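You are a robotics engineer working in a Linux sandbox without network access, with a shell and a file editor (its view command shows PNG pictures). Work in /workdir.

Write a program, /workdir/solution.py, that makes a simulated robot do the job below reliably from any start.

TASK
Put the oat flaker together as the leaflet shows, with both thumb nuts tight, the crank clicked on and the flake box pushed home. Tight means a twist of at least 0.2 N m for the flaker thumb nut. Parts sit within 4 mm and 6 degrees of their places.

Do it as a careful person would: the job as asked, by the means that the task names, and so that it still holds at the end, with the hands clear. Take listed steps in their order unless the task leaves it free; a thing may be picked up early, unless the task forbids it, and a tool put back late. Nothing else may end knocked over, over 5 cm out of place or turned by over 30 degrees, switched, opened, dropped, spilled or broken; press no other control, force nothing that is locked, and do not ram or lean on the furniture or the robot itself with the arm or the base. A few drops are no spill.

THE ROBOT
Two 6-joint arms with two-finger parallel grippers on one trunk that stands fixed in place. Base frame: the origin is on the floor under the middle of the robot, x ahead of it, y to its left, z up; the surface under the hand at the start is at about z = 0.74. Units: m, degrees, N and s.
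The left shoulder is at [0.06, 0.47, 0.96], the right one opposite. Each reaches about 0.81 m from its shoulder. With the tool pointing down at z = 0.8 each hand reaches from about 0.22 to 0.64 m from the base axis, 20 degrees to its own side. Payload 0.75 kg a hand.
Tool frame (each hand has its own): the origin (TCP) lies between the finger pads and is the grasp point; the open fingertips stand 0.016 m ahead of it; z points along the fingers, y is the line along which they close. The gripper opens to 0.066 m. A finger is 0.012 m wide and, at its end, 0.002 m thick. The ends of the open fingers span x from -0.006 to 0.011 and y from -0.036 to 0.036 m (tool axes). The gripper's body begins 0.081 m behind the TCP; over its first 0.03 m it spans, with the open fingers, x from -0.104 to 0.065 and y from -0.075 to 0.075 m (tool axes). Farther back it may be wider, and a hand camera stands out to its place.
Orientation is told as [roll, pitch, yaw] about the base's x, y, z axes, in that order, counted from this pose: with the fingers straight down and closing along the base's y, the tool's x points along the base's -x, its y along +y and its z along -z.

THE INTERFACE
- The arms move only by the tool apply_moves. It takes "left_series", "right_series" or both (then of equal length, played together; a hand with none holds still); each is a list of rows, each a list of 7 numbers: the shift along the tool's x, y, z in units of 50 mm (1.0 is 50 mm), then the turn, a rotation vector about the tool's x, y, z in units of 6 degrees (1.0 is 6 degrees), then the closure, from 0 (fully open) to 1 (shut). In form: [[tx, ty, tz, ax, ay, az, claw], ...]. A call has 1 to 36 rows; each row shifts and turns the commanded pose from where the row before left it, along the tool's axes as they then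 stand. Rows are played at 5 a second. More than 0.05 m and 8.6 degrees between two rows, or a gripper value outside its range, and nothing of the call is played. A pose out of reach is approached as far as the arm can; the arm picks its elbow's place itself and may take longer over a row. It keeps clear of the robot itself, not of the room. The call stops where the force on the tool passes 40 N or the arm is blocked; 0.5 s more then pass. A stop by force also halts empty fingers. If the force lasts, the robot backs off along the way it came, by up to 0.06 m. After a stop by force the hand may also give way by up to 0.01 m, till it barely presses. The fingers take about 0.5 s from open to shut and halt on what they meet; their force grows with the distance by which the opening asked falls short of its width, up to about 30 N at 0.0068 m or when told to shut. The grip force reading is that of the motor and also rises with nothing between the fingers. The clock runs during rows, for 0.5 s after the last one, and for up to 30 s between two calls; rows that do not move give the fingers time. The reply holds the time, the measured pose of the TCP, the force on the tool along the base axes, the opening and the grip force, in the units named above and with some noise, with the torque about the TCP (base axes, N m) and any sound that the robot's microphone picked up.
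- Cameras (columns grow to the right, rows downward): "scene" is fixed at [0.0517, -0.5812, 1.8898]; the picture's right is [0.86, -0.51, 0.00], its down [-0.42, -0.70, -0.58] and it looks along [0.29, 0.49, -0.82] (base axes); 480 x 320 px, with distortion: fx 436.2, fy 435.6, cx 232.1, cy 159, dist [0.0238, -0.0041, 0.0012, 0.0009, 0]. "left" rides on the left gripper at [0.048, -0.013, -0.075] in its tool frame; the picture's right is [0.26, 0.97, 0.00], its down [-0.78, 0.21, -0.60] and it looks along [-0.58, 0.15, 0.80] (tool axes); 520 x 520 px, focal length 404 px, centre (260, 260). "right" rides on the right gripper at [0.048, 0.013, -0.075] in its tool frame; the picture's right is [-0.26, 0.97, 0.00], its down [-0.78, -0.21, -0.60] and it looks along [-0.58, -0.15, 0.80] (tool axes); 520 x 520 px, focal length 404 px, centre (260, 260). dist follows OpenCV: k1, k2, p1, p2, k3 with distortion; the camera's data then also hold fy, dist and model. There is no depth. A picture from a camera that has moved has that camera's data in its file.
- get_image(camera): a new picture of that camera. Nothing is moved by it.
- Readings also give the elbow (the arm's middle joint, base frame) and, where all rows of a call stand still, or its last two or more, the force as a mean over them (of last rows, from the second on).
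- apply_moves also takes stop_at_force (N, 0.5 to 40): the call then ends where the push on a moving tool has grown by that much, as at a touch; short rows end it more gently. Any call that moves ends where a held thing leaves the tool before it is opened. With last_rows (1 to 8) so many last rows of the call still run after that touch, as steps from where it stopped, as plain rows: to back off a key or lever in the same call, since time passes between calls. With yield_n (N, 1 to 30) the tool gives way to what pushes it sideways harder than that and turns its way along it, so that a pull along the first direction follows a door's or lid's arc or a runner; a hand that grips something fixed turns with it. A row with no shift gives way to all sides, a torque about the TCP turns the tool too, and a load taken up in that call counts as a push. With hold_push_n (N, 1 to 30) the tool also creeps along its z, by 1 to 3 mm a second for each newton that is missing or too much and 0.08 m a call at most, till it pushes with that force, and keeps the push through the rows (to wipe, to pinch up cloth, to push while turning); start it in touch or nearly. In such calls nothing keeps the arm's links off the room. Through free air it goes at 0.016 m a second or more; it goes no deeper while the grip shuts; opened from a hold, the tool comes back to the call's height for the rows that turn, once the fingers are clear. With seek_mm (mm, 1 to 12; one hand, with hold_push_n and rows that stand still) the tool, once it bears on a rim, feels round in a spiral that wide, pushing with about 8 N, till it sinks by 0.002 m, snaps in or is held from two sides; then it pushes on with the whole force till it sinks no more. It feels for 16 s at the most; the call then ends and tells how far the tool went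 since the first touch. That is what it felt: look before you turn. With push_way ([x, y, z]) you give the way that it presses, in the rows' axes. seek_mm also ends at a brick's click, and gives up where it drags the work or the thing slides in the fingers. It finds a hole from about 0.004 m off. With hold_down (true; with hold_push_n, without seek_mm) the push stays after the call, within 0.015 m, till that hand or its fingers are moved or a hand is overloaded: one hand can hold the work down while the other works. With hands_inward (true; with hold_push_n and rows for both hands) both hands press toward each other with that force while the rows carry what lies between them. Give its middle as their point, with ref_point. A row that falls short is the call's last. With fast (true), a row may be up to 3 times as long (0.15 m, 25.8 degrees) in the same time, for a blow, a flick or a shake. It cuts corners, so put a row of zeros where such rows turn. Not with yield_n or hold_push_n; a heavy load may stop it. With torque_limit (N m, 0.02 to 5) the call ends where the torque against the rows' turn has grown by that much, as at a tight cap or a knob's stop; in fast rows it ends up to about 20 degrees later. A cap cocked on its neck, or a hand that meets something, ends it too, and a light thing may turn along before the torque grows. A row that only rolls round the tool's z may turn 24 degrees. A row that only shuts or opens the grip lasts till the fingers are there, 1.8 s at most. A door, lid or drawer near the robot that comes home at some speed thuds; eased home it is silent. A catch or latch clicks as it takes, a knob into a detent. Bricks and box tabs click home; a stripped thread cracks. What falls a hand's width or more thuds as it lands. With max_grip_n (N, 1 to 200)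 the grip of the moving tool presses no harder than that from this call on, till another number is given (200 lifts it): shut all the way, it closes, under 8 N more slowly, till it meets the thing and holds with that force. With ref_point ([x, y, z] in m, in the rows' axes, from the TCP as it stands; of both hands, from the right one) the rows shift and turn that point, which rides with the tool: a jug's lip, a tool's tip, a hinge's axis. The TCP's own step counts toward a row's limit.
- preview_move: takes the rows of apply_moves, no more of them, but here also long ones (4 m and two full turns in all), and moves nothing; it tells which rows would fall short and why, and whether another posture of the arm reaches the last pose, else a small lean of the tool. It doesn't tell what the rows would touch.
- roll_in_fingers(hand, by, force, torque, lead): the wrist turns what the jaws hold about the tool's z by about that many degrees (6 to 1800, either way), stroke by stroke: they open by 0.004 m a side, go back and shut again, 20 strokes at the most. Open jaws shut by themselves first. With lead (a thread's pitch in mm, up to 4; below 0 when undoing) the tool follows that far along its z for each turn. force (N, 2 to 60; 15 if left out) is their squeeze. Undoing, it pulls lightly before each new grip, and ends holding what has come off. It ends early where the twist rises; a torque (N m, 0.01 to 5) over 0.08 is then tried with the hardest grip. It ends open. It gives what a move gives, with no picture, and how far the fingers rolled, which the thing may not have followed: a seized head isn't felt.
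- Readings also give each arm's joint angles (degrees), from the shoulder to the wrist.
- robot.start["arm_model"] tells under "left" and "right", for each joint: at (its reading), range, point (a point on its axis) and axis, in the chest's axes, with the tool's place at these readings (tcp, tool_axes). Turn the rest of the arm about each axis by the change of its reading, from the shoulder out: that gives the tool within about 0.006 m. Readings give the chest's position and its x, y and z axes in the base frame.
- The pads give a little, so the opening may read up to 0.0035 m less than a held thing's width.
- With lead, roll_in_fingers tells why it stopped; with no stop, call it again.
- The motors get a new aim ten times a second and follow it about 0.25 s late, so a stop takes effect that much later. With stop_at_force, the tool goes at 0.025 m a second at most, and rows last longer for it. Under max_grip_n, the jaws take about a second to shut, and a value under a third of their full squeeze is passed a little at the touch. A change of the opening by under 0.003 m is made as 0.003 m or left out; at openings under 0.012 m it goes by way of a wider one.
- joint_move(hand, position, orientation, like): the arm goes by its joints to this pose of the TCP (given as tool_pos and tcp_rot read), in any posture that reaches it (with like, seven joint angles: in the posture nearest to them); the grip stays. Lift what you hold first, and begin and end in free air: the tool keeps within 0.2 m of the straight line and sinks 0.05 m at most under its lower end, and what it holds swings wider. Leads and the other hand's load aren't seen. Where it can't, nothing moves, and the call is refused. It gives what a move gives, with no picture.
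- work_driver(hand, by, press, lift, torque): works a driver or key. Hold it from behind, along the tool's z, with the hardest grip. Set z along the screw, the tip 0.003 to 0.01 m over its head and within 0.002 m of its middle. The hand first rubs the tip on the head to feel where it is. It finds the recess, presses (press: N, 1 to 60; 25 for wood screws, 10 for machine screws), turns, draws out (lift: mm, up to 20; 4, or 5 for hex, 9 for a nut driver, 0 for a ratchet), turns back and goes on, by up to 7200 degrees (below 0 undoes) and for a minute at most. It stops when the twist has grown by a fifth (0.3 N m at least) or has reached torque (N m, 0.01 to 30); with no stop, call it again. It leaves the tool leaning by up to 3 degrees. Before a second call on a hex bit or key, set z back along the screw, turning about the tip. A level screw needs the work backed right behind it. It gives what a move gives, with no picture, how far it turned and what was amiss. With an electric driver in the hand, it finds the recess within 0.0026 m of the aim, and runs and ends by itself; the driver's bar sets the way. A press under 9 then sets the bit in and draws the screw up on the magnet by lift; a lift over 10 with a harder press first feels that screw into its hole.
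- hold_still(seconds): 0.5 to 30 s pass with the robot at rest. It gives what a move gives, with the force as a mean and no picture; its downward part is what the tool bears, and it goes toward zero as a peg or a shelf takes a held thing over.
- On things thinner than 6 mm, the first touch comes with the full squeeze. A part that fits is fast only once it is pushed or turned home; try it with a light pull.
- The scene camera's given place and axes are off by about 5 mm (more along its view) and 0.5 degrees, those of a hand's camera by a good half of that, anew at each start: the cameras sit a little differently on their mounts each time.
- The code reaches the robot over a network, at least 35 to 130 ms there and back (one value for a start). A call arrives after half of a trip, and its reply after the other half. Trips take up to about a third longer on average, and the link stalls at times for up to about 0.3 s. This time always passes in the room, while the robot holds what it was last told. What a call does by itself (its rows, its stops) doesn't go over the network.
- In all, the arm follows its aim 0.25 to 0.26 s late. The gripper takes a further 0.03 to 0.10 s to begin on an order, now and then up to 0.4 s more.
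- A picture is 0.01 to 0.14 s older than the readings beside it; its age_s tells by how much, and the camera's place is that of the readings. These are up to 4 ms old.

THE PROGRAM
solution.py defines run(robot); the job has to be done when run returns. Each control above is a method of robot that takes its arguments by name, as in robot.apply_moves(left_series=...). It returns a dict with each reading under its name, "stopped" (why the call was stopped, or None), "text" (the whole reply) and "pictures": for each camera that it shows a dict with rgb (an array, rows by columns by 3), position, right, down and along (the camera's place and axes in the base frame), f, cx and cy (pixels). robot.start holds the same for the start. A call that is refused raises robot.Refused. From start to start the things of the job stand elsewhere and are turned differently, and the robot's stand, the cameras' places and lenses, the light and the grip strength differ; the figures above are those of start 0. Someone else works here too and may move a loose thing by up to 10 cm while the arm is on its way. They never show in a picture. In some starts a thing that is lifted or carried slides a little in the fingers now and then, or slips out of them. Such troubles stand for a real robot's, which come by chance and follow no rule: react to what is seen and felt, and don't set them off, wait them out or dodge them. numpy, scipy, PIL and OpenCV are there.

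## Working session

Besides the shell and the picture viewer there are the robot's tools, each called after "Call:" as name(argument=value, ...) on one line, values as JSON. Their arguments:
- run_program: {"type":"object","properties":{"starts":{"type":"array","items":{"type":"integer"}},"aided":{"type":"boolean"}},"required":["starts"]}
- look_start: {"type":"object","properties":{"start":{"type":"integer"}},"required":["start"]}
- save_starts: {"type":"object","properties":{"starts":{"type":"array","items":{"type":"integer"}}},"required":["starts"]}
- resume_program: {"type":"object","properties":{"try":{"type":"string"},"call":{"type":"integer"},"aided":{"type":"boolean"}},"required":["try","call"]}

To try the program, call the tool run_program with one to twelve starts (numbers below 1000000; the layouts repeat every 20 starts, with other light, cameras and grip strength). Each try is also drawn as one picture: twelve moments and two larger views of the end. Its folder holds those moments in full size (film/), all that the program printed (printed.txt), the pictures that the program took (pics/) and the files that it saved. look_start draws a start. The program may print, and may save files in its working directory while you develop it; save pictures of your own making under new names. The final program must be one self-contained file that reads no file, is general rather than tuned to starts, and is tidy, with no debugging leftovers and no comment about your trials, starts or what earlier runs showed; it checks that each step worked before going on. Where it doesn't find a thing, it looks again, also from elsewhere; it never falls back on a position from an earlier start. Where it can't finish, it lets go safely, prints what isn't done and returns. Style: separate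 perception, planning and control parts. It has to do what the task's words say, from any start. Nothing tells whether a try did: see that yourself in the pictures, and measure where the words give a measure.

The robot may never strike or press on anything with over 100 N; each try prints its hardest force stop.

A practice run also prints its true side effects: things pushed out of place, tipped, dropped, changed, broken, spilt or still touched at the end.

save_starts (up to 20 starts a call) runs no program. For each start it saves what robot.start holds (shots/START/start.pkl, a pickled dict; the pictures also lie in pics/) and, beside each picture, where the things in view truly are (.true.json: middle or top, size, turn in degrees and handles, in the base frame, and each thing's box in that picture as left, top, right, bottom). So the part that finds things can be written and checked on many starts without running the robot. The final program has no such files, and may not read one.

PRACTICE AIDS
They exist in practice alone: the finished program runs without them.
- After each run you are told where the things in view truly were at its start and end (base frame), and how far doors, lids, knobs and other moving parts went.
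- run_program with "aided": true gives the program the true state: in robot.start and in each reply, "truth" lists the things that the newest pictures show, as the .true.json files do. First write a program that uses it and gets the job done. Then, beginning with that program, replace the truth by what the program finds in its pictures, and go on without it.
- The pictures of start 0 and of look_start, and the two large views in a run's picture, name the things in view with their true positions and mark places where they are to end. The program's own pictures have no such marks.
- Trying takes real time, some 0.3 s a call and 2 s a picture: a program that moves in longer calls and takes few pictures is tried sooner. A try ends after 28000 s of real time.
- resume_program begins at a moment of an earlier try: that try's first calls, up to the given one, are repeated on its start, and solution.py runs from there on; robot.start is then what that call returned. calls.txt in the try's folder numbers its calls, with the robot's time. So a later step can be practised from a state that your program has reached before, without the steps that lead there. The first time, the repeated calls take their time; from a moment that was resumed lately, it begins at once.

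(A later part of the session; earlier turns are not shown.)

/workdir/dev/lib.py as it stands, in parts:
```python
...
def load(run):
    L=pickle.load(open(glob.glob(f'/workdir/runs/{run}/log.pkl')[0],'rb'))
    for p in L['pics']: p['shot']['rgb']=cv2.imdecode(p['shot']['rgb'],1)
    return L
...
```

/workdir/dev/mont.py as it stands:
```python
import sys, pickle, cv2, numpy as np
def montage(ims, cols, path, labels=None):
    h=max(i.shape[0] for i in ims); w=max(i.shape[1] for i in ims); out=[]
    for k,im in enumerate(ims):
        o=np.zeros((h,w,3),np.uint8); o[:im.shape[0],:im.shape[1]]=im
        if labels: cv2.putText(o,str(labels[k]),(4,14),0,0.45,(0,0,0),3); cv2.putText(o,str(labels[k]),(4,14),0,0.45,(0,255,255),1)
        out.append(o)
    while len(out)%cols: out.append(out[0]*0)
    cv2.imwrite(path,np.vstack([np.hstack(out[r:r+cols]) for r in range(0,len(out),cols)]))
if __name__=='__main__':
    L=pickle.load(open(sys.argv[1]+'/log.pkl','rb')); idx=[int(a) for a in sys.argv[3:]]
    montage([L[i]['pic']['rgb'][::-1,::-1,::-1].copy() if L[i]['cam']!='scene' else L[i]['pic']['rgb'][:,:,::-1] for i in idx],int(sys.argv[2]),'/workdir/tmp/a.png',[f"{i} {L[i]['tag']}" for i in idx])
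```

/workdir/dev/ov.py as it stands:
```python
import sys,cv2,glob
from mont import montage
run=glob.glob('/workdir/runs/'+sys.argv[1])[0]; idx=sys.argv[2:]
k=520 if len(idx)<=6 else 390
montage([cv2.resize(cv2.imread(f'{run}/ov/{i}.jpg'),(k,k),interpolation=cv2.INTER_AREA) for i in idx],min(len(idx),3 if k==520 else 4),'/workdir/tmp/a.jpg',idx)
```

Call:
run_program(starts=[9,15], aided=true)

```text
start 9: the program ran to its end; ended at 271 s after 185 calls; force stops 0; side effects: flaker block1 is still touched; picture: runs/014_start9/film.png
truly, at the start (base frame, m): short-axle roller middle [0.641, -0.31, 0.759], turned -154.0 degrees; long-axle roller middle [0.574, -0.307, 0.759], turned 141.0 degrees; bearing block middle [0.425, 0.156, 0.758], turned -90.0 degrees; bearing block middle [0.425, 0.221, 0.758], turned -90.0 degrees; flaker cover middle [0.52, 0.178, 0.755], turned -90.0 degrees; hopper middle [0.625, 0.165, 0.78], turned 0.0 degrees; flake box middle [0.533, 0.276, 0.77], turned -90.0 degrees; flaker thumb nut middle [0.457, -0.351, 0.757], turned -106.0 degrees; flaker thumb nut middle [0.404, -0.336, 0.757], turned -106.0 degrees; crank middle [0.47, -0.279, 0.755], turned 164.0 degrees; oat flaker frame middle [0.575, -0.02, 0.817], turned -90.0 degrees; flaker fittings tray middle [0.527, -0.309, 0.745], turned -106.0 degrees; flaker parts tray middle [0.525, 0.216, 0.745], turned -90.0 degrees
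truly, at the end (base frame, m): short-axle roller middle [0.431, 0.008, 0.832], turned 14.0 degrees; long-axle roller middle [0.401, -0.01, 0.832], turned 7.0 degrees; bearing block middle [0.419, -0.033, 0.851], turned -84.0 degrees; flaker cover middle [0.52, 0.178, 0.755], turned -90.0 degrees; hopper middle [0.625, 0.165, 0.78], turned 0.0 degrees; flake box middle [0.533, 0.276, 0.77], turned -90.0 degrees; flaker thumb nut middle [0.457, -0.351, 0.757], turned -106.0 degrees; flaker thumb nut middle [0.404, -0.336, 0.757], turned -106.0 degrees; crank middle [0.47, -0.279, 0.755], turned 164.0 degrees; oat flaker frame middle [0.415, 0.004, 0.817], turned -84.0 degrees; flaker parts tray middle [0.525, 0.216, 0.745], turned -90.0 degrees; flaker fittings tray middle [0.527, -0.309, 0.745], turned -106.0 degrees; brown gift box lid flap middle [0.515, -0.639, 0.741], turned to 0.0 degrees (shut 90.0, open 0.0); brown gift box left lid wing middle [0.415, -0.732, 0.741], turned to 0.0 degrees (shut 90.0, open 0.0); flaker leaflet middle [0.841, -0.002, 0.873], turned -88.0 degrees; brown gift box lid middle [0.515, -0.735, 0.741], turned to 0.0 degrees (shut 90.0, open 0.0)
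truly, parts that move: brown gift box lid flap turns from 90 (shut) to 0 (open) degrees: 0 at the start, 0 to 0 on the way, 0 at the end; brown gift box lid turns from 90 (shut) to 0 (open) degrees: 0 at the start, 0 to 0 on the way, 0 at the end; brown gift box left lid wing turns from 90 (shut) to 0 (open) degrees: 0 at the start, 0 to 0 on the way, 0 at the end
   self.fit(step)
    ~~~~~~~~^^^^^^
  File "solution.py", line 1475, in _dfit
    return _fit(self,step,*a)
  File "solution.py", line 1393, in fit
    picture = arm.look(); load.sight(picture); _f = self.bench.sight_frame(picture, [load.body]); print('  seated', difference(inverse(_f) @ load.body[1], step.seat @ load.plan.twin) / spread(1, 1))  #DBG
                                                    ~~~~~~~~~~~~~~~~~~~~~~^^^^^^^^^^^^^^^^^^^^^^
  File "solution.py", line 1212, in sight_frame
    raise Trouble("the frame is not where it was")
<run_path>.Trouble: the frame is not where it was

real 241s cpu 20s pics 47

start 15: the program ran to its end; ended at 346 s after 274 calls; force stops 0; side effects: none; picture: runs/014_start15/film.png
truly, at the start (base frame, m): short-axle roller middle [0.551, -0.14, 0.759], turned -147.0 degrees; long-axle roller middle [0.484, -0.144, 0.759], turned 147.0 degrees; bearing block middle [0.339, 0.341, 0.758], turned -90.0 degrees; bearing block middle [0.338, 0.406, 0.758], turned -90.0 degrees; flaker cover middle [0.433, 0.363, 0.755], turned -90.0 degrees; hopper middle [0.538, 0.352, 0.78], turned 0.0 degrees; flake box middle [0.446, 0.461, 0.77], turned -90.0 degrees; flaker thumb nut middle [0.373, -0.2, 0.757], turned -100.0 degrees; flaker thumb nut middle [0.319, -0.191, 0.757], turned -100.0 degrees; crank middle [0.378, -0.127, 0.755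], turned 170.0 degrees; oat flaker frame middle [0.475, 0.13, 0.817], turned -90.0 degrees; flaker parts tray middle [0.438, 0.401, 0.745], turned -90.0 degrees; flaker fittings tray middle [0.437, -0.151, 0.745], turned -100.0 degrees; flaker leaflet middle [0.731, 0.148, 0.873], turned -86.0 degrees
truly, at the end (base frame, m): bearing block middle [0.329, 0.339, 0.758], turned -80.0 degrees; bearing block middle [0.338, 0.406, 0.758], turned -90.0 degrees; flaker cover middle [0.433, 0.363, 0.755], turned -90.0 degrees; hopper middle [0.538, 0.352, 0.78], turned 0.0 degrees; flake box middle [0.446, 0.461, 0.77], turned -90.0 degrees; flaker thumb nut middle [0.318, -0.191, 0.757], turned -100.0 degrees; crank middle [0.378, -0.127, 0.755], turned 170.0 degrees; flaker parts tray middle [0.438, 0.401, 0.745], turned -90.0 degrees; oat flaker frame middle [0.327, 0.061, 0.817], turned -92.0 degrees; brown gift box lid flap middle [0.415, -0.489, 0.741], turned to 0.0 degrees (shut 90.0, open 0.0); brown gift box left lid wing middle [0.315, -0.582, 0.741], turned to 0.0 degrees (shut 90.0, open 0.0); brown gift box lid middle [0.415, -0.585, 0.741], turned to 0.0 degrees (shut 90.0, open 0.0); brown gift box right lid wing middle [0.515, -0.582, 0.741], turned to 0.0 degrees (shut 90.0, open 0.0); brown gift box back wall middle [0.415, -0.686, 0.741], turned to -0.0 degrees (shut 90.0, open 0.0); flaker leaflet middle [0.731, 0.148, 0.873], turned -86.0 degrees; flaker fittings tray middle [0.437, -0.151, 0.745], turned -100.0 degrees
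truly, parts that move: brown gift box lid flap turns from 90 (shut) to 0 (open) degrees: 0 at the start, 0 to 0 on the way, 0 at the end; brown gift box lid turns from 90 (shut) to 0 (open) degrees: 0 at the start, 0 to 0 on the way, 0 at the end; brown gift box right lid wing turns from 90 (shut) to 0 (open) degrees: 0 at the start, 0 to 0 on the way, 0 at the end; brown gift box left lid wing turns from 90 (shut) to 0 (open) degrees: 0 at the start, 0 to 0 on the way, 0 at the end; brown gift box back wall turns from 90 (shut) to 0 (open) degrees: -0 at the start, -0 to -0 on the way, -0 at the end
~~~~~~~~~~~~^^
  File "solution.py", line 1404, in assemble
    self.fit(step)
    ~~~~~~~~^^^^^^
  File "solution.py", line 1475, in _dfit
    return _fit(self,step,*a)
  File "solution.py", line 1389, in fit
    load = self.pick(step)
  File "solution.py", line 1478, in _dpick
    load=_pick(self,step,*a); _save((self,load),'holding'); return load
  File "solution.py", line 1354, in pick
    load.check()
    ~~~~~~~~~~^^
  File "solution.py", line 1281, in check
    raise Trouble(f"the {self.kind.shape.name} is not in the fingers")
<run_path>.Trouble: the bearing block is not in the fingers

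real 312s cpu 25s pics 52
```

```bash
cd /workdir && grep -v "search" runs/014_start9/trace.txt | sed -n '10,200p' | cut -c1-170
```

```text
[32]   pic13 track frame q0.63 s386 at [577.8  -8.3 740.9] 0.9 [1.1 3.5 1.1 0.  0.  0.2]
[63]   dragged 27 [-175.4    16.92    1.32] [12.7 -7.6 -7.7] 0.0193
[68]   pic14 track frame q0.69 s333 at [417.8  14.5 740.4] 7.3 [16.   4.8  0.6  0.2 -0.2  6.4]
[71]   pic15 track frame q0.61 s503 at [416.5  11.  739.6] 7.1 [-1.1 -3.1 -0.2  0.  -0.3 -0.2]
[73]   pic16 track frame q0.63 s425 at [415.8  12.3 739.4] 6.9 [ 0.7  1.6 -0.5  0.3 -0.1  0. ]
[75]   pic17 track frame q0.66 s506 at [415.3   9.8 740.3] 7.0 [-0.5 -0.9  0.6 -0.1  0.1 -0.1]
[78]   pic18 track frame q0.62 s469 at [399.9  18.4 739.6] 7.5 [-16.2   8.1  -0.    2.8   2.6   0.3]
[80]   pic19 track frame q0.60 s524 at [414.2   0.5 738.2] 6.8 [-0.1 -3.5 -1.1 -0.3 -0.   0.1]
[82]   pic20 track frame q0.67 s432 at [413.6   4.4 740.2] 6.6 [0.7 1.4 0.7 0.2 0.2 0.1]
[84]   pic21 track frame q0.60 s420 at [411.9   3.8 738.7] 6.5 [-1.2  0.8 -0.8  0.2  0.2 -0.1]
[86]   pic22 track frame q0.66 s479 at [410.5   3.2 739.1] 6.6 [-2.4  0.1 -0.1  0.1  0.4  0.1]
[88]   pic23 track frame q0.62 s388 at [412.6   4.7 739.7] 6.5 [-0.3  1.4  0.5  0.   0.2  0. ]
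[88] calib [-0.6  0.5 -0.7  2.3  2.1  3.1  1.4 -3.   0.5  0.8  0.4  0.3 -3.6  0.6  1.9 -1.4  3.   0.1] [739. 573. -21.   2. 413.   3. 113.] [1.1 1.  1.9 1.2 1.8 0.7 1.7 1
[88] CHECKPOINT fit short roller
[90] loose [('crank', [502, -254, 753]), ('long roller', [573, -294, 757]), ('short roller', [635, -312, 757]), ('thumb nut', [453, -353, 742]), ('thumb nut', [400, -338,
[90] plan short roller cost 14 bend 1 pick z [ 0.11  0.06 -0.99] x [-0.27 -0.96 -0.09] m9 put z [ 0.25  0.12 -0.96] x [ 0.13 -0.99 -0.08] m13 room 5.6
[94]   pic25 track short roller q0.72 s102 at [ 635.3 -313.8  755.2] 164.2 [ 0.6 -1.9 -2.3 -0.6  0.2  0.1]
[96]   pic26 track short roller q0.74 s130 at [ 635.3 -313.4  755.2] 164.0 [-0.   0.4 -0.  -0.5  0.2 -0.2]
[98]   at grip [-0.43 -1.22  0.12  0.01  0.18 -0.08]
[101]   pic27 track short roller q0.75 s148 at [ 630.8 -313.1  792.5] 164.1 [-0.   0.3  0.1  0.1 -0.1  0. ]
[101]   held [-1.36  0.1  -0.01  0.25 -0.18  0.01] gap 0.0294
[101] CHECKPOINT holding
[105]   pic28 track short roller q0.73 s147 at [427.    4.  884.6] -173.2 [-0.1 -0.   0.1 -0.  -0.  -0. ]
[105]   held [-1.33  0.15 -0.1   0.26 -0.16  0.03] gap 0.0294
[105]   pic28 track frame q0.54 s105 at [411.4   2.4 739.6] 6.6 [-1.2 -0.7  0.2  0.1  0.4  0.1]
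[107]   pic29 track short roller q0.78 s155 at [427.3   3.8 845.7] -173.2 [-0.  -0.   0.  -0.  -0.1  0. ]
[107]   held [-1.3   0.16 -0.12  0.39 -0.13  0.01] gap 0.0294
[107]   pic29 track frame q0.38 s124 at [411.4   2.9 739.9] 6.7 [-0.7  0.6  0.5  0.2  0.4  0.1]
[107]   lined up [-0.3  -0.59  0.46 -0.52  0.12  0.07]
[107]   insert [-0.2  -0.64 15.96 -0.52  0.12  0.07] [ 0.3  0.7 -2. ]
[108]   insert [-1.72 -0.41  7.28  0.04  0.29 -0.09] [ 1.1  1.8 -1.1]
[109]   insert [-1.36 -2.13  1.76 -0.23  0.16 -0.05] [-3.5 -5.6 -0.1]
[110]   insert [-1.04  1.31  1.76  0.26 -0.29 -0.29] [-5.4 -4.2  3.1]
[111]   pic30 track short roller q0.70 s141 at [427.5   5.7 831.3] -173.7 [ 0.   0.1 -0.1 -0.2 -0.  -0.1]
[111]   held [-1.39  0.14 -0.02  0.41  0.11  0.04] gap 0.0294
[111]   pic30 track frame q0.40 s154 at [411.5   3.  739.6] 6.8 [-0.6  0.4  0.2  0.2  0.5  0.1]
[111]   seated [-0.02  1.27  1.81 -0.11 -0.26 -0.46]
[115]   pic31 track flaker q0.51 s377 at [411.6   2.6 740. ] 6.7 [-0.7  0.   0.6  0.1  0.3 -0.1]
[115] CHECKPOINT fit long roller
[118] loose [('crank', [502, -254, 753]), ('long roller', [573, -295, 759]), ('thumb nut', [400, -339, 743]), ('thumb nut', [453, -354, 742])]
[118] plan long roller cost 174 bend 1 pick z [-0. -0. -1.] x [-0.27 -0.96  0.  ] m16 put z [ 0.64  0.07 -0.77] x [ 0.12 -0.99 -0.  ] m24 room -2.3
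[122]   pic33 track long roller q0.70 s100 at [ 572.8 -296.1  756.9] -15.8 [ 0.1 -0.9 -2.2  0.2 -0.1 -0.3]
[124]   pic34 track long roller q0.70 s128 at [ 572.8 -295.7  755.7] -15.7 [ 0.   0.4 -1.3  0.4 -0.1  0.1]
[126]   at grip [ 1.    0.02  0.48  0.1  -0.38  0.13]
[129]   pic35 track long roller q0.70 s145 at [ 573.  -296.8  800.4] -15.9 [ 0.   0.2 -0.   0.3 -0.6  0.2]
[129]   held [ 0.23  0.02  0.16  0.24 -0.13  0.05] gap 0.0294
[129] CHECKPOINT holding
[133]   pic36 track long roller q0.68 s140 at [396.9   0.8 888.6] 7.1 [-0.1 -0.   0.   0.  -0.1  0. ]
[133]   held [ 0.24  0.07  0.1   0.37 -0.15  0.05] gap 0.0294
[133]   pic36 track flaker q0.43 s117 at [412.    3.1 740.2] 6.6 [-0.1  0.7  0.8  0.  -0.  -0.1]
[135]   pic37 track long roller q0.40 s83 at [396.9   0.8 844.5] 6.0 [-0.3  0.5  0.1 -1.2 -0.5 -1.6]
[135]   held [-0.26  0.18 -0.08  0.71  1.85  0.48] gap 0.0294
[135]   pic37 track flaker q0.41 s161 at [411.6   3.5 740.9] 6.7 [-0.4  0.4  1.5  0.1  0.   0.1]
[141]   lined up [-0.83  0.74 -1.28  0.03 -0.04  0.07]
[141]   insert [-0.82  0.72 14.22  0.03 -0.04  0.07] [-0.1  0.2 -4.5]
[142]   insert [-1.8   0.93  6.21 -0.08  0.15 -0.09] [-2.6 -2.  -0.8]
[143]   insert [-1.29  1.55  0.91  0.17 -0.01 -0.14] [-1.9 -2.3  0. ]
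[144]   insert [-1.28  1.58  0.74  0.09 -0.12 -0.04] [-3.  -3.3  3.1]
[145]   pic38 track long roller q0.34 s68 at [395.5   3.4 831.3] 6.7 [ 0.2  0.4 -0.2 -0.6 -0.2 -0.3]
[145]   held [-0.64  0.09  0.27  0.81  2.48  0.35] gap 0.0294
[145]   pic38 track flaker q0.40 s148 at [410.5   3.7 740.1] 6.8 [-1.2  0.4  0.7  0.   0.6  0.1]
[145]   seated [-0.16  1.64  1.1  -0.6  -0.64 -0.5 ]
[149]   pic39 track flaker q0.49 s291 at [411.3   3.4 740.9] 6.7 [-0.2 -0.3  1.5 -0.   0.2 -0.2]
[149] CHECKPOINT fit bearing block
[154] loose [('cover', [518, 176, 744]), ('hopper', [624, 163, 744]), ('flake box', [542, 274, 745]), ('bearing block', [422, 219, 744]), ('bearing block', [422, 153, 743
[154] plan bearing block cost 49 bend 1 pick z [ 0.5  -0.   -0.87] x [-0.87 -0.   -0.5 ] m11 put z [ 0.5   0.06 -0.87] x [-0.86 -0.1  -0.5 ] m8 room 7.3
[158]   pic41 track bearing block q0.59 s95 at [424.  221.9 743.9] 0.3 [ 1.7  3.   0.2  0.1 -0.1  0.2]
[160]   pic42 track bearing block q0.46 s94 at [424.5 222.2 743.5] 0.3 [ 0.5  0.3 -0.3  0.4 -0.2 -0. ]
[164]   at grip [ 0.3  -1.04 -0.12  0.23 -0.35  0.04]
[167]   pic43 track bearing block q0.40 s90 at [424.2 219.3 793. ] -0.2 [-1.1 -0.2  0.4 -0.6  0.2 -0.3]
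[167]   held [ 1.5  -0.24 -1.45  0.52  0.66 -0.14] gap 0.0241
[167] CHECKPOINT holding
[171]   pic44 track bearing block q0.39 s86 at [415.1 -33.7 885. ] 6.7 [0.1 0.1 0.  0.  0.  0. ]
[171]   held [ 1.38 -0.19 -1.37  0.46  0.7  -0.16] gap 0.0241
[171]   pic44 track flaker q0.37 s104 at [412.4   4.9 739.6] 6.5 [ 0.6  1.4  0.3  0.1  0.3 -0.1]
[173]   pic45 track bearing block q0.33 s74 at [416.9 -28.8 856.7] 6.9 [ 1.3  0.8 -0.5  1.1 -0.3  0.2]
[173]   held [ 0.42  0.42 -0.19 -0.54  0.31  0.18] gap 0.0241
[173]   pic45 track flaker q0.35 s134 at [413.2   5.9 739.1] 6.3 [ 0.4  1.3 -0.3  0.5 -0.2 -0.3]
[179]   lined up [ 0.2   1.24 -4.13  0.33  0.21  0.32]
[179]   insert [ 0.09  1.   23.86  0.33  0.21  0.32] [ 0.3  0.2 -1.6]
[180]   insert [ 0.39  0.53 17.26  0.21 -0.02 -0.14] [ 1.7 -5.2 -0.8]
[181]   insert [ 0.42  0.51 10.06 -0.23 -0.14  0.16] [-0.1  0.5  0.6]
[182]   insert [ 1.86 -0.87  8.3  -0.74 -0.25  0.34] [-1.9  2.9  2.7]
[183]   insert [ 0.63  0.15  1.25 -0.04 -0.1  -0.29] [ 2.2 -3.7  2.6]
[184]   insert [ 0.67 -0.4   0.74 -0.31 -0.16 -0.04] [-0.1  0.8  0.8]
[185]   pic46 track bearing block q0.34 s74 at [416.7 -32.3 835.1] 6.1 [-1.2 -0.6  0.5 -0.6  0.4 -0.2]
[185]   held [ 1.28 -0.01 -1.27  0.04  0.77  0.08] gap 0.0241
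[185]   pic46 track flaker q0.30 s105 at [412.8   5.3 739.5] 6.7 [0.  0.2 0.2 0.1 0.1 0.4]
[185] Traceback (most recent call last):
  File "solution.py", line 1493, in run
    try: _run(_Rec(robot))
         ~~~~^^^^^^^^^^^^^
  File "solution.py", line 1482, in _run
    if not _RESUME: return _run0(robot)
                           ~~~~~^^^^^^^
  File "solution.py", line 1408, in run
    Job(robot).assemble()
    ~~~~~~~~~~~~~~~~~~~^^
  File "solution.py", line 1404, in assemble
    self.fit(step)
    ~~~~~~~~^^^^^^
  File "solution.py", line 1475, in _dfit
    return _fit(self,step,*a)
  File "solution.py", line 1393, in fit
    picture = arm.look(); load.sight(picture); _f = self.bench.sight_frame(picture, [load.body]); print('  seated', difference(inverse(_f) @ load.body[1], step.seat @ loa
                                                    ~~~~~~~~~~~~~~~~~~~~~~^^^^^^^^^^^^^^^^^^^^^^
  File "solution.py", line 1212, in sight_frame
    raise Trouble("the frame is not where it was")
<run_path>.Trouble: the frame is not where it was
```

```bash
cd /workdir/dev && python ov.py 014_start9 29 37 39 42 45 46
```

```text
(no output)
```

View /workdir/tmp/a.jpg

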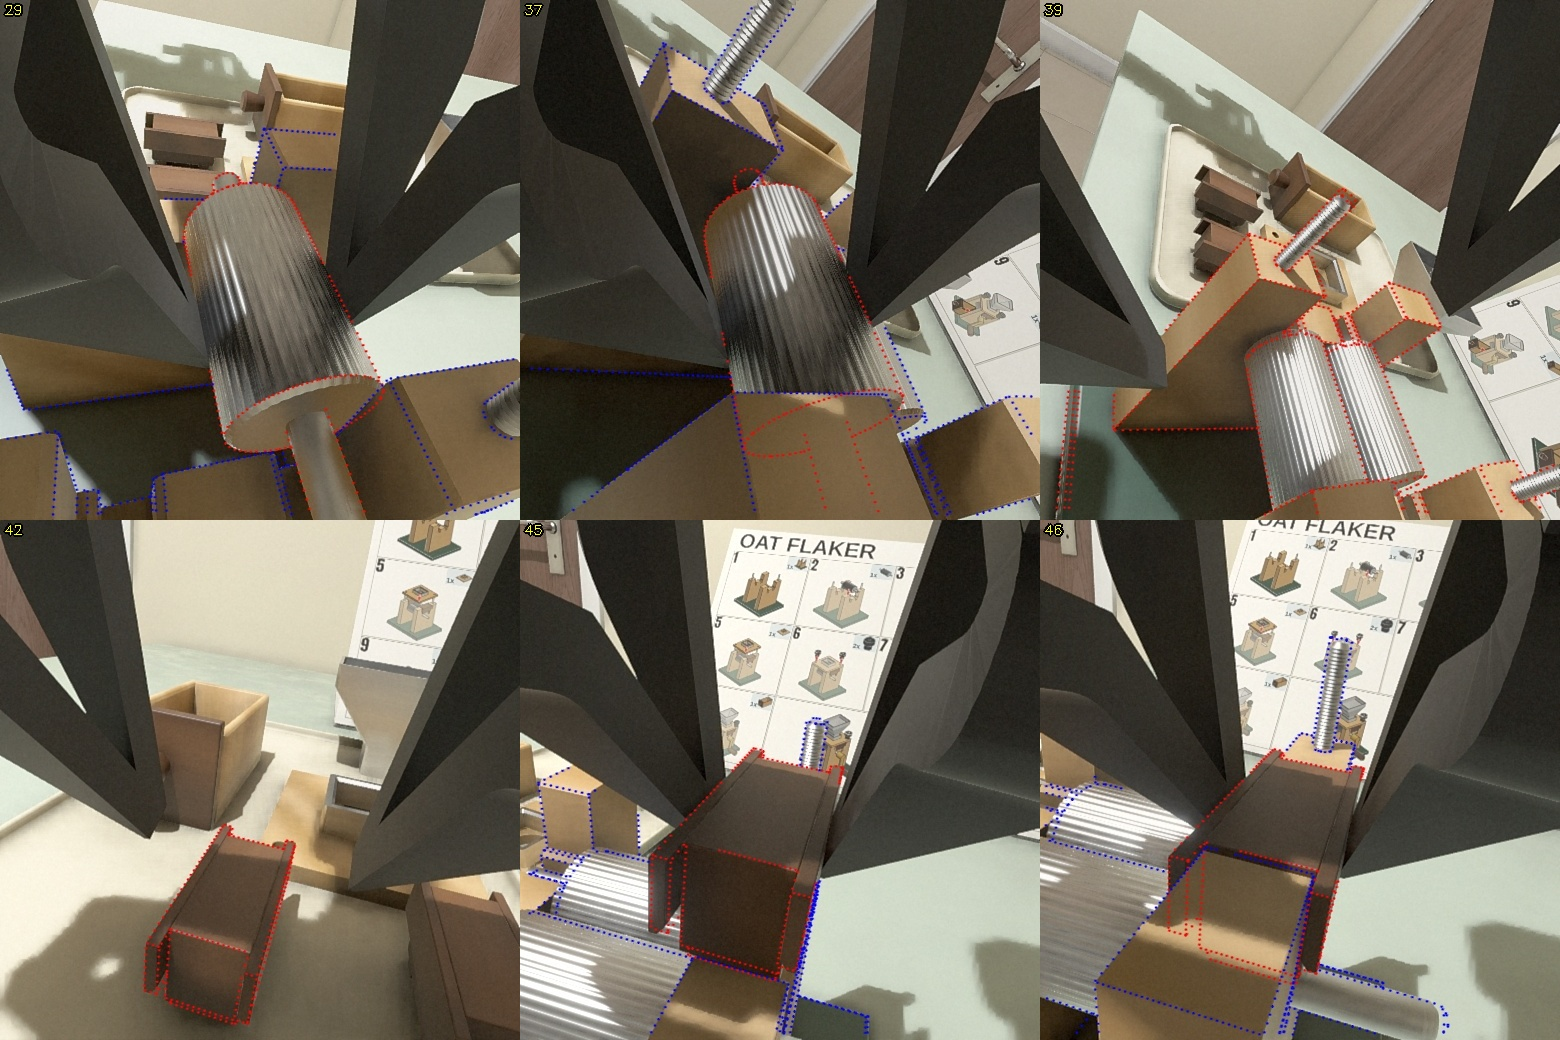

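```bash
cd /workdir && grep -v "search" runs/014_start15/trace.txt | grep -v "^ " | awk -F'[][]' '$2>28 && $2<150 || $2>240' | cut -c1-190; grep -c . runs/014_start15/trace.txt; grep "plan\|seated\|lined" runs/014_start15/trace.txt
```

```text
[31]   pic13 track frame q0.49 s292 at [463.8 127.2 740.9] -0.1 [-1.4  0.2  0.9  0.   0.2 -0. ]
[53]   >> apply_moves left hand out of reach, approached as far as the arm can: row 1 (row 1: the arm would meet the robot's body; short by 0.013 m and 0.0 degrees)
[54]   >> apply_moves left hand out of reach, approached as far as the arm can: row 1 (row 1: the arm would meet the robot's body; short by 0.011 m and 0.0 degrees)
[84]   dragged 49 [-126.86  -45.48    6.85] [8.1 0.9 5. ] 0.0186
[89]   pic14 track frame q0.54 s232 at [352.4  77.7 741.3] 3.0 [ 4.   1.6  1.3 -0.3  0.   3.1]
[89] pull [352.5   78.15 740.  ] [292.29  64.03 740.  ] [-32.45 -37.    44.21] [ 0.82  0.   -0.57] 1
[93]   pic15 track frame q0.45 s189 at [351.8  75.5 741. ] 0.1 [-0.7 -2.6  1.   0.1  0.4 -2.9]
[112]   >> apply_moves left hand out of reach, approached as far as the arm can: row 1 (row 1: the arm would meet the robot's body; short by 0.005 m and 0.0 degrees)
[116]   >> apply_moves left hand out of reach, approached as far as the arm can: row 1 (row 1: the arm would meet the robot's body; short by 0.004 m and 0.0 degrees)
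[117]   >> apply_moves left hand out of reach, approached as far as the arm can: row 1 (row 1: the arm would meet the robot's body; short by 0.003 m and 0.0 degrees)
[124]   >> apply_moves left hand out of reach, approached as far as the arm can: row 1 (row 1: the arm would meet the robot's body; short by 0.003 m and 0.0 degrees)
[125]   >> apply_moves left hand out of reach, approached as far as the arm can: row 1 (row 1: the arm would meet the robot's body; short by 0.003 m and 0.0 degrees)
[148]   dragged 49 [-43.73 -11.61   2.47] [  2.4   6.  -11.2] 0.0179
[243]   lined up [ 0.21 -0.89 -0.95 -0.12 -0.02  0.04]
[243]   insert [ 0.29 -0.86 14.55 -0.12 -0.02  0.04] [-1.2 -5.  -1.8]
[244]   insert [-0.03  0.58  8.51  0.29  0.15  0.23] [-0.5 -3.  -1.6]
[245]   insert [ 0.09 -0.2   3.41  0.27 -0.14 -0.09] [ 0.5 -2.1 -1.7]
[246]   insert [-0.09  0.41  1.33 -0.03 -0.23  0.31] [-1.6 -6.4  2.5]
[247]   insert [ 0.    0.49  1.32 -0.03 -0.23  0.21] [-2.4 -6.4  2.6]
[248]   pic45 track long roller q0.31 s61 at [307.2  59.7 829.7] -1.6 [ 0.7  0.6 -0.6  1.1  0.   0.7]
[248]   held [-1.27  0.13  2.02 -0.24 -1.88  0.49] gap 0.0294
[248]   pic45 track flaker q0.37 s209 at [322.   59.6 739.7] -1.0 [-0.2  0.4 -0.4 -0.1  0.3  0.2]
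[248]   seated [ 0.27 -0.31 -0.09  1.04 -0.23  0.74]
[252]   pic46 track flaker q0.48 s305 at [322.3  59.5 739.6] -1.2 [-0.3 -0.2 -0.5 -0.   0.1 -0.2]
[252] CHECKPOINT fit bearing block
[257] loose [('cover', [430, 363, 743])]
[260] loose [('cover', [430, 364, 744]), ('hopper', [536, 353, 743]), ('flake box', [454, 461, 745])]
[263] loose [('bearing block', [334, 341, 743])]
[263] plan bearing block cost -8 bend 1 pick z [-0.  0. -1.] x [-1. -0.  0.] m18 put z [ 0.  0. -1.] x [-1.    0.02  0.  ] m19 room 5.2
[267]   pic50 track bearing block q0.60 s61 at [334.4 341.2 744.4] 0.3 [-0.   0.1  1.2  0.   0.   0.2]
[269]   pic51 track bearing block q0.58 s58 at [334.3 341.3 744.5] 0.4 [-0.1  0.1  0.2  0.   0.   0.1]
[273]   at grip [ 31.6  -17.07  10.79  -2.07  -2.24  -0.84]
[274] Traceback (most recent call last):
159
[182] plan short roller cost 15 bend 1 pick z [ 0.1   0.07 -0.99] x [-0.17 -0.98 -0.09] m10 put z [ 0.26  0.08 -0.96] x [-0.   -1.   -0.08] m10 room 5.6
[204]   lined up [-0.43 -0.34 -4.06  0.04 -0.04  0.22]
[208]   seated [ 0.05 -0.13  0.92 -0.31 -0.22 -0.07]
[221] plan long roller cost 32 bend 1 pick z [-0.  0. -1.] x [-0.17 -0.99 -0.  ] m15 put z [ 0.82 -0.02 -0.57] x [-0.02 -1.   -0.  ] m16 room 2.7
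[243]   lined up [ 0.21 -0.89 -0.95 -0.12 -0.02  0.04]
[248]   seated [ 0.27 -0.31 -0.09  1.04 -0.23  0.74]
[263] plan bearing block cost -8 bend 1 pick z [-0.  0. -1.] x [-1. -0.  0.] m18 put z [ 0.  0. -1.] x [-1.    0.02  0.  ] m19 room 5.2
```

```bash
cd /workdir/dev && cat > z1.py <<'EOF'
from lib import *
L=load('014_start9')
ims=[]
for n,(x0,y0) in ((42,(100,270)),(44,(90,200))):
    im=L['pics'][n]['shot']['rgb'][::-1,::-1,::-1][y0:y0+250+(30 if n==44 else 0),x0:x0+250+(30 if n==44 else 0)]
    ims.append(cv2.resize((255*(im/255.)**.55).astype('uint8'),(750,750),interpolation=cv2.INTER_CUBIC))
cv2.imwrite('../tmp/a.jpg',np.hstack(ims))
EOF
python z1.py; sed -n 60,140p pm.py; cat m2.py | head -60
```

```text
    if n=='flake box': return 'box',mk(y+90,(-11.3,0,0),.7437)
    if n=='flaker thumb nut': return 'nut',mk(y+90,(0,0,0),.7437)
    if n=='crank': return 'crank',mk(y-180,(-27.5,-37,0),.7547)
    if n=='short-axle roller': return 'short',mk(y+137.5,(0,0,0),.7587)
    if n=='long-axle roller': return 'long',mk(y-157.3,(0,-15,0),.7587)
    return None,None
def cam_pose(p): return pose(Rotation.from_matrix(np.array([p['right'], p['down'], p['along']]).T).as_matrix(), p['position'])
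F=404.; C0=259.5
def proj(X): return X[:,:2]/X[:,2:]*F+C0
def samples(shape,T,others=(),spacing=3):
    eye=inverse(T)[:3,3]; a,b,f=shape.edge_samples(eye,spacing/F)
    Pm=shape.corners[a]*f[:,None]+shape.corners[b]*(1-f[:,None]); X=carry(T,Pm); D=(shape.corners[a]-shape.corners[b])@T[:3,:3].T
    u=proj(X); ok=(X[:,2]>.02)&(u>4).all(1)&(u<515).all(1); a,b,f,Pm,X,D,u=[v[ok] for v in (a,b,f,Pm,X,D,u)]
    t=D[:,:2]-X[:,:2]/X[:,2:]*D[:,2:]; n=np.c_[-t[:,1],t[:,0]]; n/=np.linalg.norm(n,axis=1)[:,None]+1e-12
    off=np.c_[n,0*n[:,0]]*X[:,2:]*0.7/F; rays=np.vstack([X-off,X+off,X]); rays/=np.linalg.norm(rays,axis=1)[:,None]
    dist=np.full(len(rays),9.); mat=np.zeros(len(rays),int); nor=np.zeros((len(rays),3))
    for sh,Ts in [(shape,T)]+list(others):
        d,fc=sh.cast(inverse(Ts)[:3,3],rays@Ts[:3,:3]); h=d<dist; dist[h]=d[h]; mat[h]=sh.materials[fc[h]]; nor[h]=sh.planes[fc[h],:3]@Ts[:3,:3].T
    N=len(X); dist=dist.reshape(3,N); mat=mat.reshape(3,N); nor=nor.reshape(3,N,3)
    vis=dist[2]>np.linalg.norm(X,axis=1)-3e-4
    w=np.where(mat[0]!=mat[1],1,np.where((nor[0]*nor[1]).sum(1)<0.9,.6,np.where(np.abs(dist[0]-dist[1])>.004,.3,0)))
    ok=vis&(w>0)
    return NS(a=a[ok],b=b[ok],f=f[ok],P=Pm[ok],u=u[ok],n=n[ok],w=w[ok],mat=mat[:2,ok].T)
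def feats(rgb):
    l=np.log(cv2.GaussianBlur(rgb.astype(np.float32),(0,0),0.7)+12)
    f=np.dstack([l.mean(2),2*(l[...,0]-l[...,1]),1.5*(l[...,1]-l[...,2])])
    return cv2.Sobel(f,-1,1,0)/8,cv2.Sobel(f,-1,0,1)/8
def profiles(G,u,n,R):
    s=np.arange(-R,R+.01,.5); g=0;h=0
    t=np.c_[n[:,1],-n[:,0]]
    for k in (-1.5,0,1.5):
        q=((u+k*t)[:,None]+n[:,None]*s[None,:,None]).astype(np.float32)
        gx,gy=[cv2.remap(x,q[...,0],q[...,1],cv2.INTER_CUBIC) for x in G]
        g=g+(gx*n[:,0,None,None]+gy*n[:,1,None,None])/3; h=h+(gx*t[:,0,None,None]+gy*t[:,1,None,None])/3
    m=np.linalg.norm(g,axis=2); e=np.maximum(0,m-2*np.linalg.norm(h,axis=2))
    pk=np.zeros_like(m,bool); pk[:,1:-1]=(m[:,1:-1]>m[:,:-2])&(m[:,1:-1]>=m[:,2:])
    d=np.zeros_like(m); d[:,1:-1]=np.clip((m[:,:-2]-m[:,2:])/(2*(m[:,:-2]-2*m[:,1:-1]+m[:,2:])-1e-9),-.5,.5)
    return s+.5*d, pk*e**2/(e**2+.025**2)
def jac(S,T):
    X=carry(T,S.P); g=np.c_[S.n,-(S.n*X[:,:2]).sum(1)/X[:,2]]*F/X[:,2:]
    return np.c_[g,np.cross(X-T[:3,3],g)],g,((proj(X)-S.u)*S.n).sum(1)
def assoc(s,e,cur,sig):
    k=e*np.exp(-.5*((s-cur[:,None])/sig)**2); tot=k.sum(1)
    return (k*s).sum(1)/(tot+1e-9)-cur*(tot>1e-9), tot/(tot+.15), k.max(1)
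def fit(shape,T,G,mask,others=(),sigs=(6,4,2.5,1.5,1),prior=spread(15,5)):
    T0=T
    for sig in sigs:
        S=samples(shape,T,others)
        if len(S.u)<20: return T,0,0
        w0=S.w*mask[S.u[:,1].astype(int),S.u[:,0].astype(int)]
        s,e=profiles(G,S.u,S.n,sig*3)
        for it in range(5):
            J,g,cur=jac(S,T); r,w,q=assoc(s,e,cur,sig); w=w*w0/sig**2/4
            T=nudged(T,np.linalg.solve((J.T*w)@J+np.diag(prior**-2.),(J.T*w)@r+difference(T0,T)/prior**2))
    return T,(q*w0).sum()/(w0.sum()+1e-9),w0.sum()
def shift_search(shape,T,G,mask,R=60):
    S=samples(shape,T,spacing=5)
    if len(S.u)<20: return T
    M=[]
    for k in range(8):
        c,s=np.cos(k*np.pi/8),np.sin(k*np.pi/8)
        e=np.maximum(0,np.linalg.norm(G[0]*c+G[1]*s,axis=2)-2*np.linalg.norm(G[1]*c-G[0]*s,axis=2)); e=e*e/(e*e+.04**2)*mask
        M.append(np.pad(cv2.GaussianBlur(cv2.dilate(e,np.ones((5,5))),(0,0),2),R))
    sc=0; b=np.round(np.arctan2(S.n[:,1],S.n[:,0])/(np.pi/8)).astype(int)%8
    for (x,y),k,w in zip(np.round(S.u).astype(int),b,S.w): sc=sc+w*M[k][y:y+2*R+1,x:x+2*R+1]
    y,x=np.unravel_index(sc.argmax(),sc.shape); c=S.u.mean(0)
    a=unit([*(c-C0),F]); d=unit([*(c+[x-R,y-R]-C0),F])
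    return pose(turn(np.cross(a,d)))@T
def finger_mask(side):
    m=np.ones((520,520),np.uint8)
    for poly in ([(0,0),(95,0),(150,290),(128,328),(0,240)],[(520,85),(380,345),(380,395),(520,390)]):
        p=np.array(poly); 
        if side=='right': p[:,0]=519-p[:,0]
        cv2.fillPoly(m,[519-p],0)
    return cv2.erode(m,np.ones((15,15))).astype(np.float32)
def draw(rgb,items,k=2):
    im=cv2.resize((255*(rgb[:,:,::-1]/255.)**.7).astype('uint8'),None,fx=k,fy=k,interpolation=cv2.INTER_CUBIC)
    for i,(sh,T) in enumerate(items):
        S=samples(sh,T,items[:i]+items[i+1:])
        for u,w in zip(S.u,S.w): cv2.circle(im,tuple(np.round(((u+.5)*k-.5)*16).astype(int)),12,(0,0,255) if w==1 else (255,0,0),-1,cv2.LINE_AA,4)
    return im[::-1,::-1].copy()
from pm import *
import os
np.set_printoptions(precision=1,suppress=True,linewidth=200)
L=pickle.load(open('/workdir/runs/004_start15/log.pkl','rb'))
things0,cams=pickle.load(open('/workdir/tmp/m1.pkl','rb')); things=dict(things0)
P={n:dict(v) for n,v in P0.items()}
if len(sys.argv)>1:
    P,things,cams=pickle.load(open('/workdir/tmp/m2.pkl','rb')); exec(sys.argv[1])
Pp={n:dict(v) for n,v in P.items()}
KNOWN=dict(frame='bl bw tz',block='h fx yo',cover='x y h',hopper='x y h',box='fy fh',short='r a b',long='r a b',crank='r g1',nut='h')
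keys=list(things); pidx={}; k=6*len(L)+6*len(keys)
for n in P:
    for a in P[n]: pidx[n,a]=k; k+=1
NV=k
Gs=[feats(l['pic']['rgb']) for l in L]; masks={s:finger_mask(s) for s in ('left','right')}
def corners(n,p): return np.vstack([x for _,x in FN[n](NS(**p))])*MM
for sig in ((6,6,5,5,4,4,3,3,2,2,1.5,1.5,1,1,1) if len(sys.argv)==1 else (2,2,1.5,1.5,1.5,1,1,1,1,.7,.7,.7)):
    SH={n:Shape(FN[n](NS(**P[n]))) for n in FN}
    dC={n:np.array([(corners(n,{**P[n],a:P[n][a]+.01})-corners(n,P[n]))/.01 for a in P[n]]) for n in P}
    H=np.zeros((NV,NV)); g=np.zeros(NV); Q={}; Qi={}
    for i,l in enumerate(L):
        Ci=inverse(cams[i]); items=[(SH[n],Ci@T) for (n,_),T in things.items()]
        for j,(sh,T) in enumerate(items):
            n=keys[j][0]
            if np.linalg.norm(T[:3,3])>.42 or T[2,3]<.03: continue
            S=samples(sh,T,items[:j]+items[j+1:])
            if len(S.u)<20: continue
            w0=S.w*masks[l['cam']][S.u[:,1].astype(int),S.u[:,0].astype(int)]
            s,e=profiles(Gs[i],S.u,S.n,sig*3); _,gc,cur=jac(S,T); r,w,q=assoc(s,e,cur,sig); w=w*w0/sig**2/4
            gw=gc@cams[i][:3,:3].T; W=things[keys[j]]; Xw=carry(W,S.P)
            dP=dC[n][:,S.a]*S.f[None,:,None]+dC[n][:,S.b]*(1-S.f[None,:,None])
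            J=np.c_[-gw,-np.cross(Xw-cams[i][:3,3],gw),gw,np.cross(Xw-W[:3,3],gw),np.einsum('pnk,nk->np',dP,gw@W[:3,:3])]
            ix=np.r_[6*i+np.arange(6),6*len(L)+6*j+np.arange(6),[pidx[n,a] for a in P[n]]]
            H[np.ix_(ix,ix)]+=(J.T*w)@J; g[ix]+=(J.T*w)@r
            Q[n]=Q.get(n,0)+np.array([(q*w0).sum(),w0.sum()]); Qi[i]=Qi.get(i,0)+np.array([(q*w0).sum(),w0.sum()])
        H[6*i+np.arange(6),6*i+np.arange(6)]+=spread(10,3)**-2.
    for j,key in enumerate(keys):
        sp=spread((.4,.4,.3 if key[0]!='frame' else .02),(.05,.05,.4)); 
        if key[0] in('frame','box','crank'): sp[:2]=(3e-3,.4e-3)
        if key[0]=='crank': sp[3:5]=.02
        ix=6*len(L)+6*j+np.arange(6); H[ix,ix]+=sp**-2.; g[ix]+=difference(things0[key],things[key])/sp**2
    for (n,a),k in pidx.items():
        kn=a in KNOWN[n].split(); sp=.03 if kn else 3
        H[k,k]+=sp**-2; g[k]+=((P0 if kn else Pp)[n][a]-P[n][a])/sp**2
    d=np.linalg.solve(H,g)*(1.3 if sig>1 else 1)
    for i in range(len(L)): cams[i]=nudged(cams[i],d[6*i:6*i+6])
    for j,key in enumerate(keys): things[key]=nudged(things[key],d[6*len(L)+6*j:][:6])
    for (n,a),k in pidx.items(): P[n][a]+=d[k]
print({n:round(float(v[0]/v[1]),2) for n,v in Q.items()}); print({n:round(float(v[0]/v[1]),2) for n,v in Qi.items()})
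for n in P: print(n,' '.join(f'{a}={v:.1f}' for a,v in P[n].items()))
for key in keys: d=difference(things[key],things0[key]); print(key,d[:3]*1000,np.degrees(d[3:]))
pickle.dump((P,things,cams),open('/workdir/tmp/m2.pkl','wb'))
```

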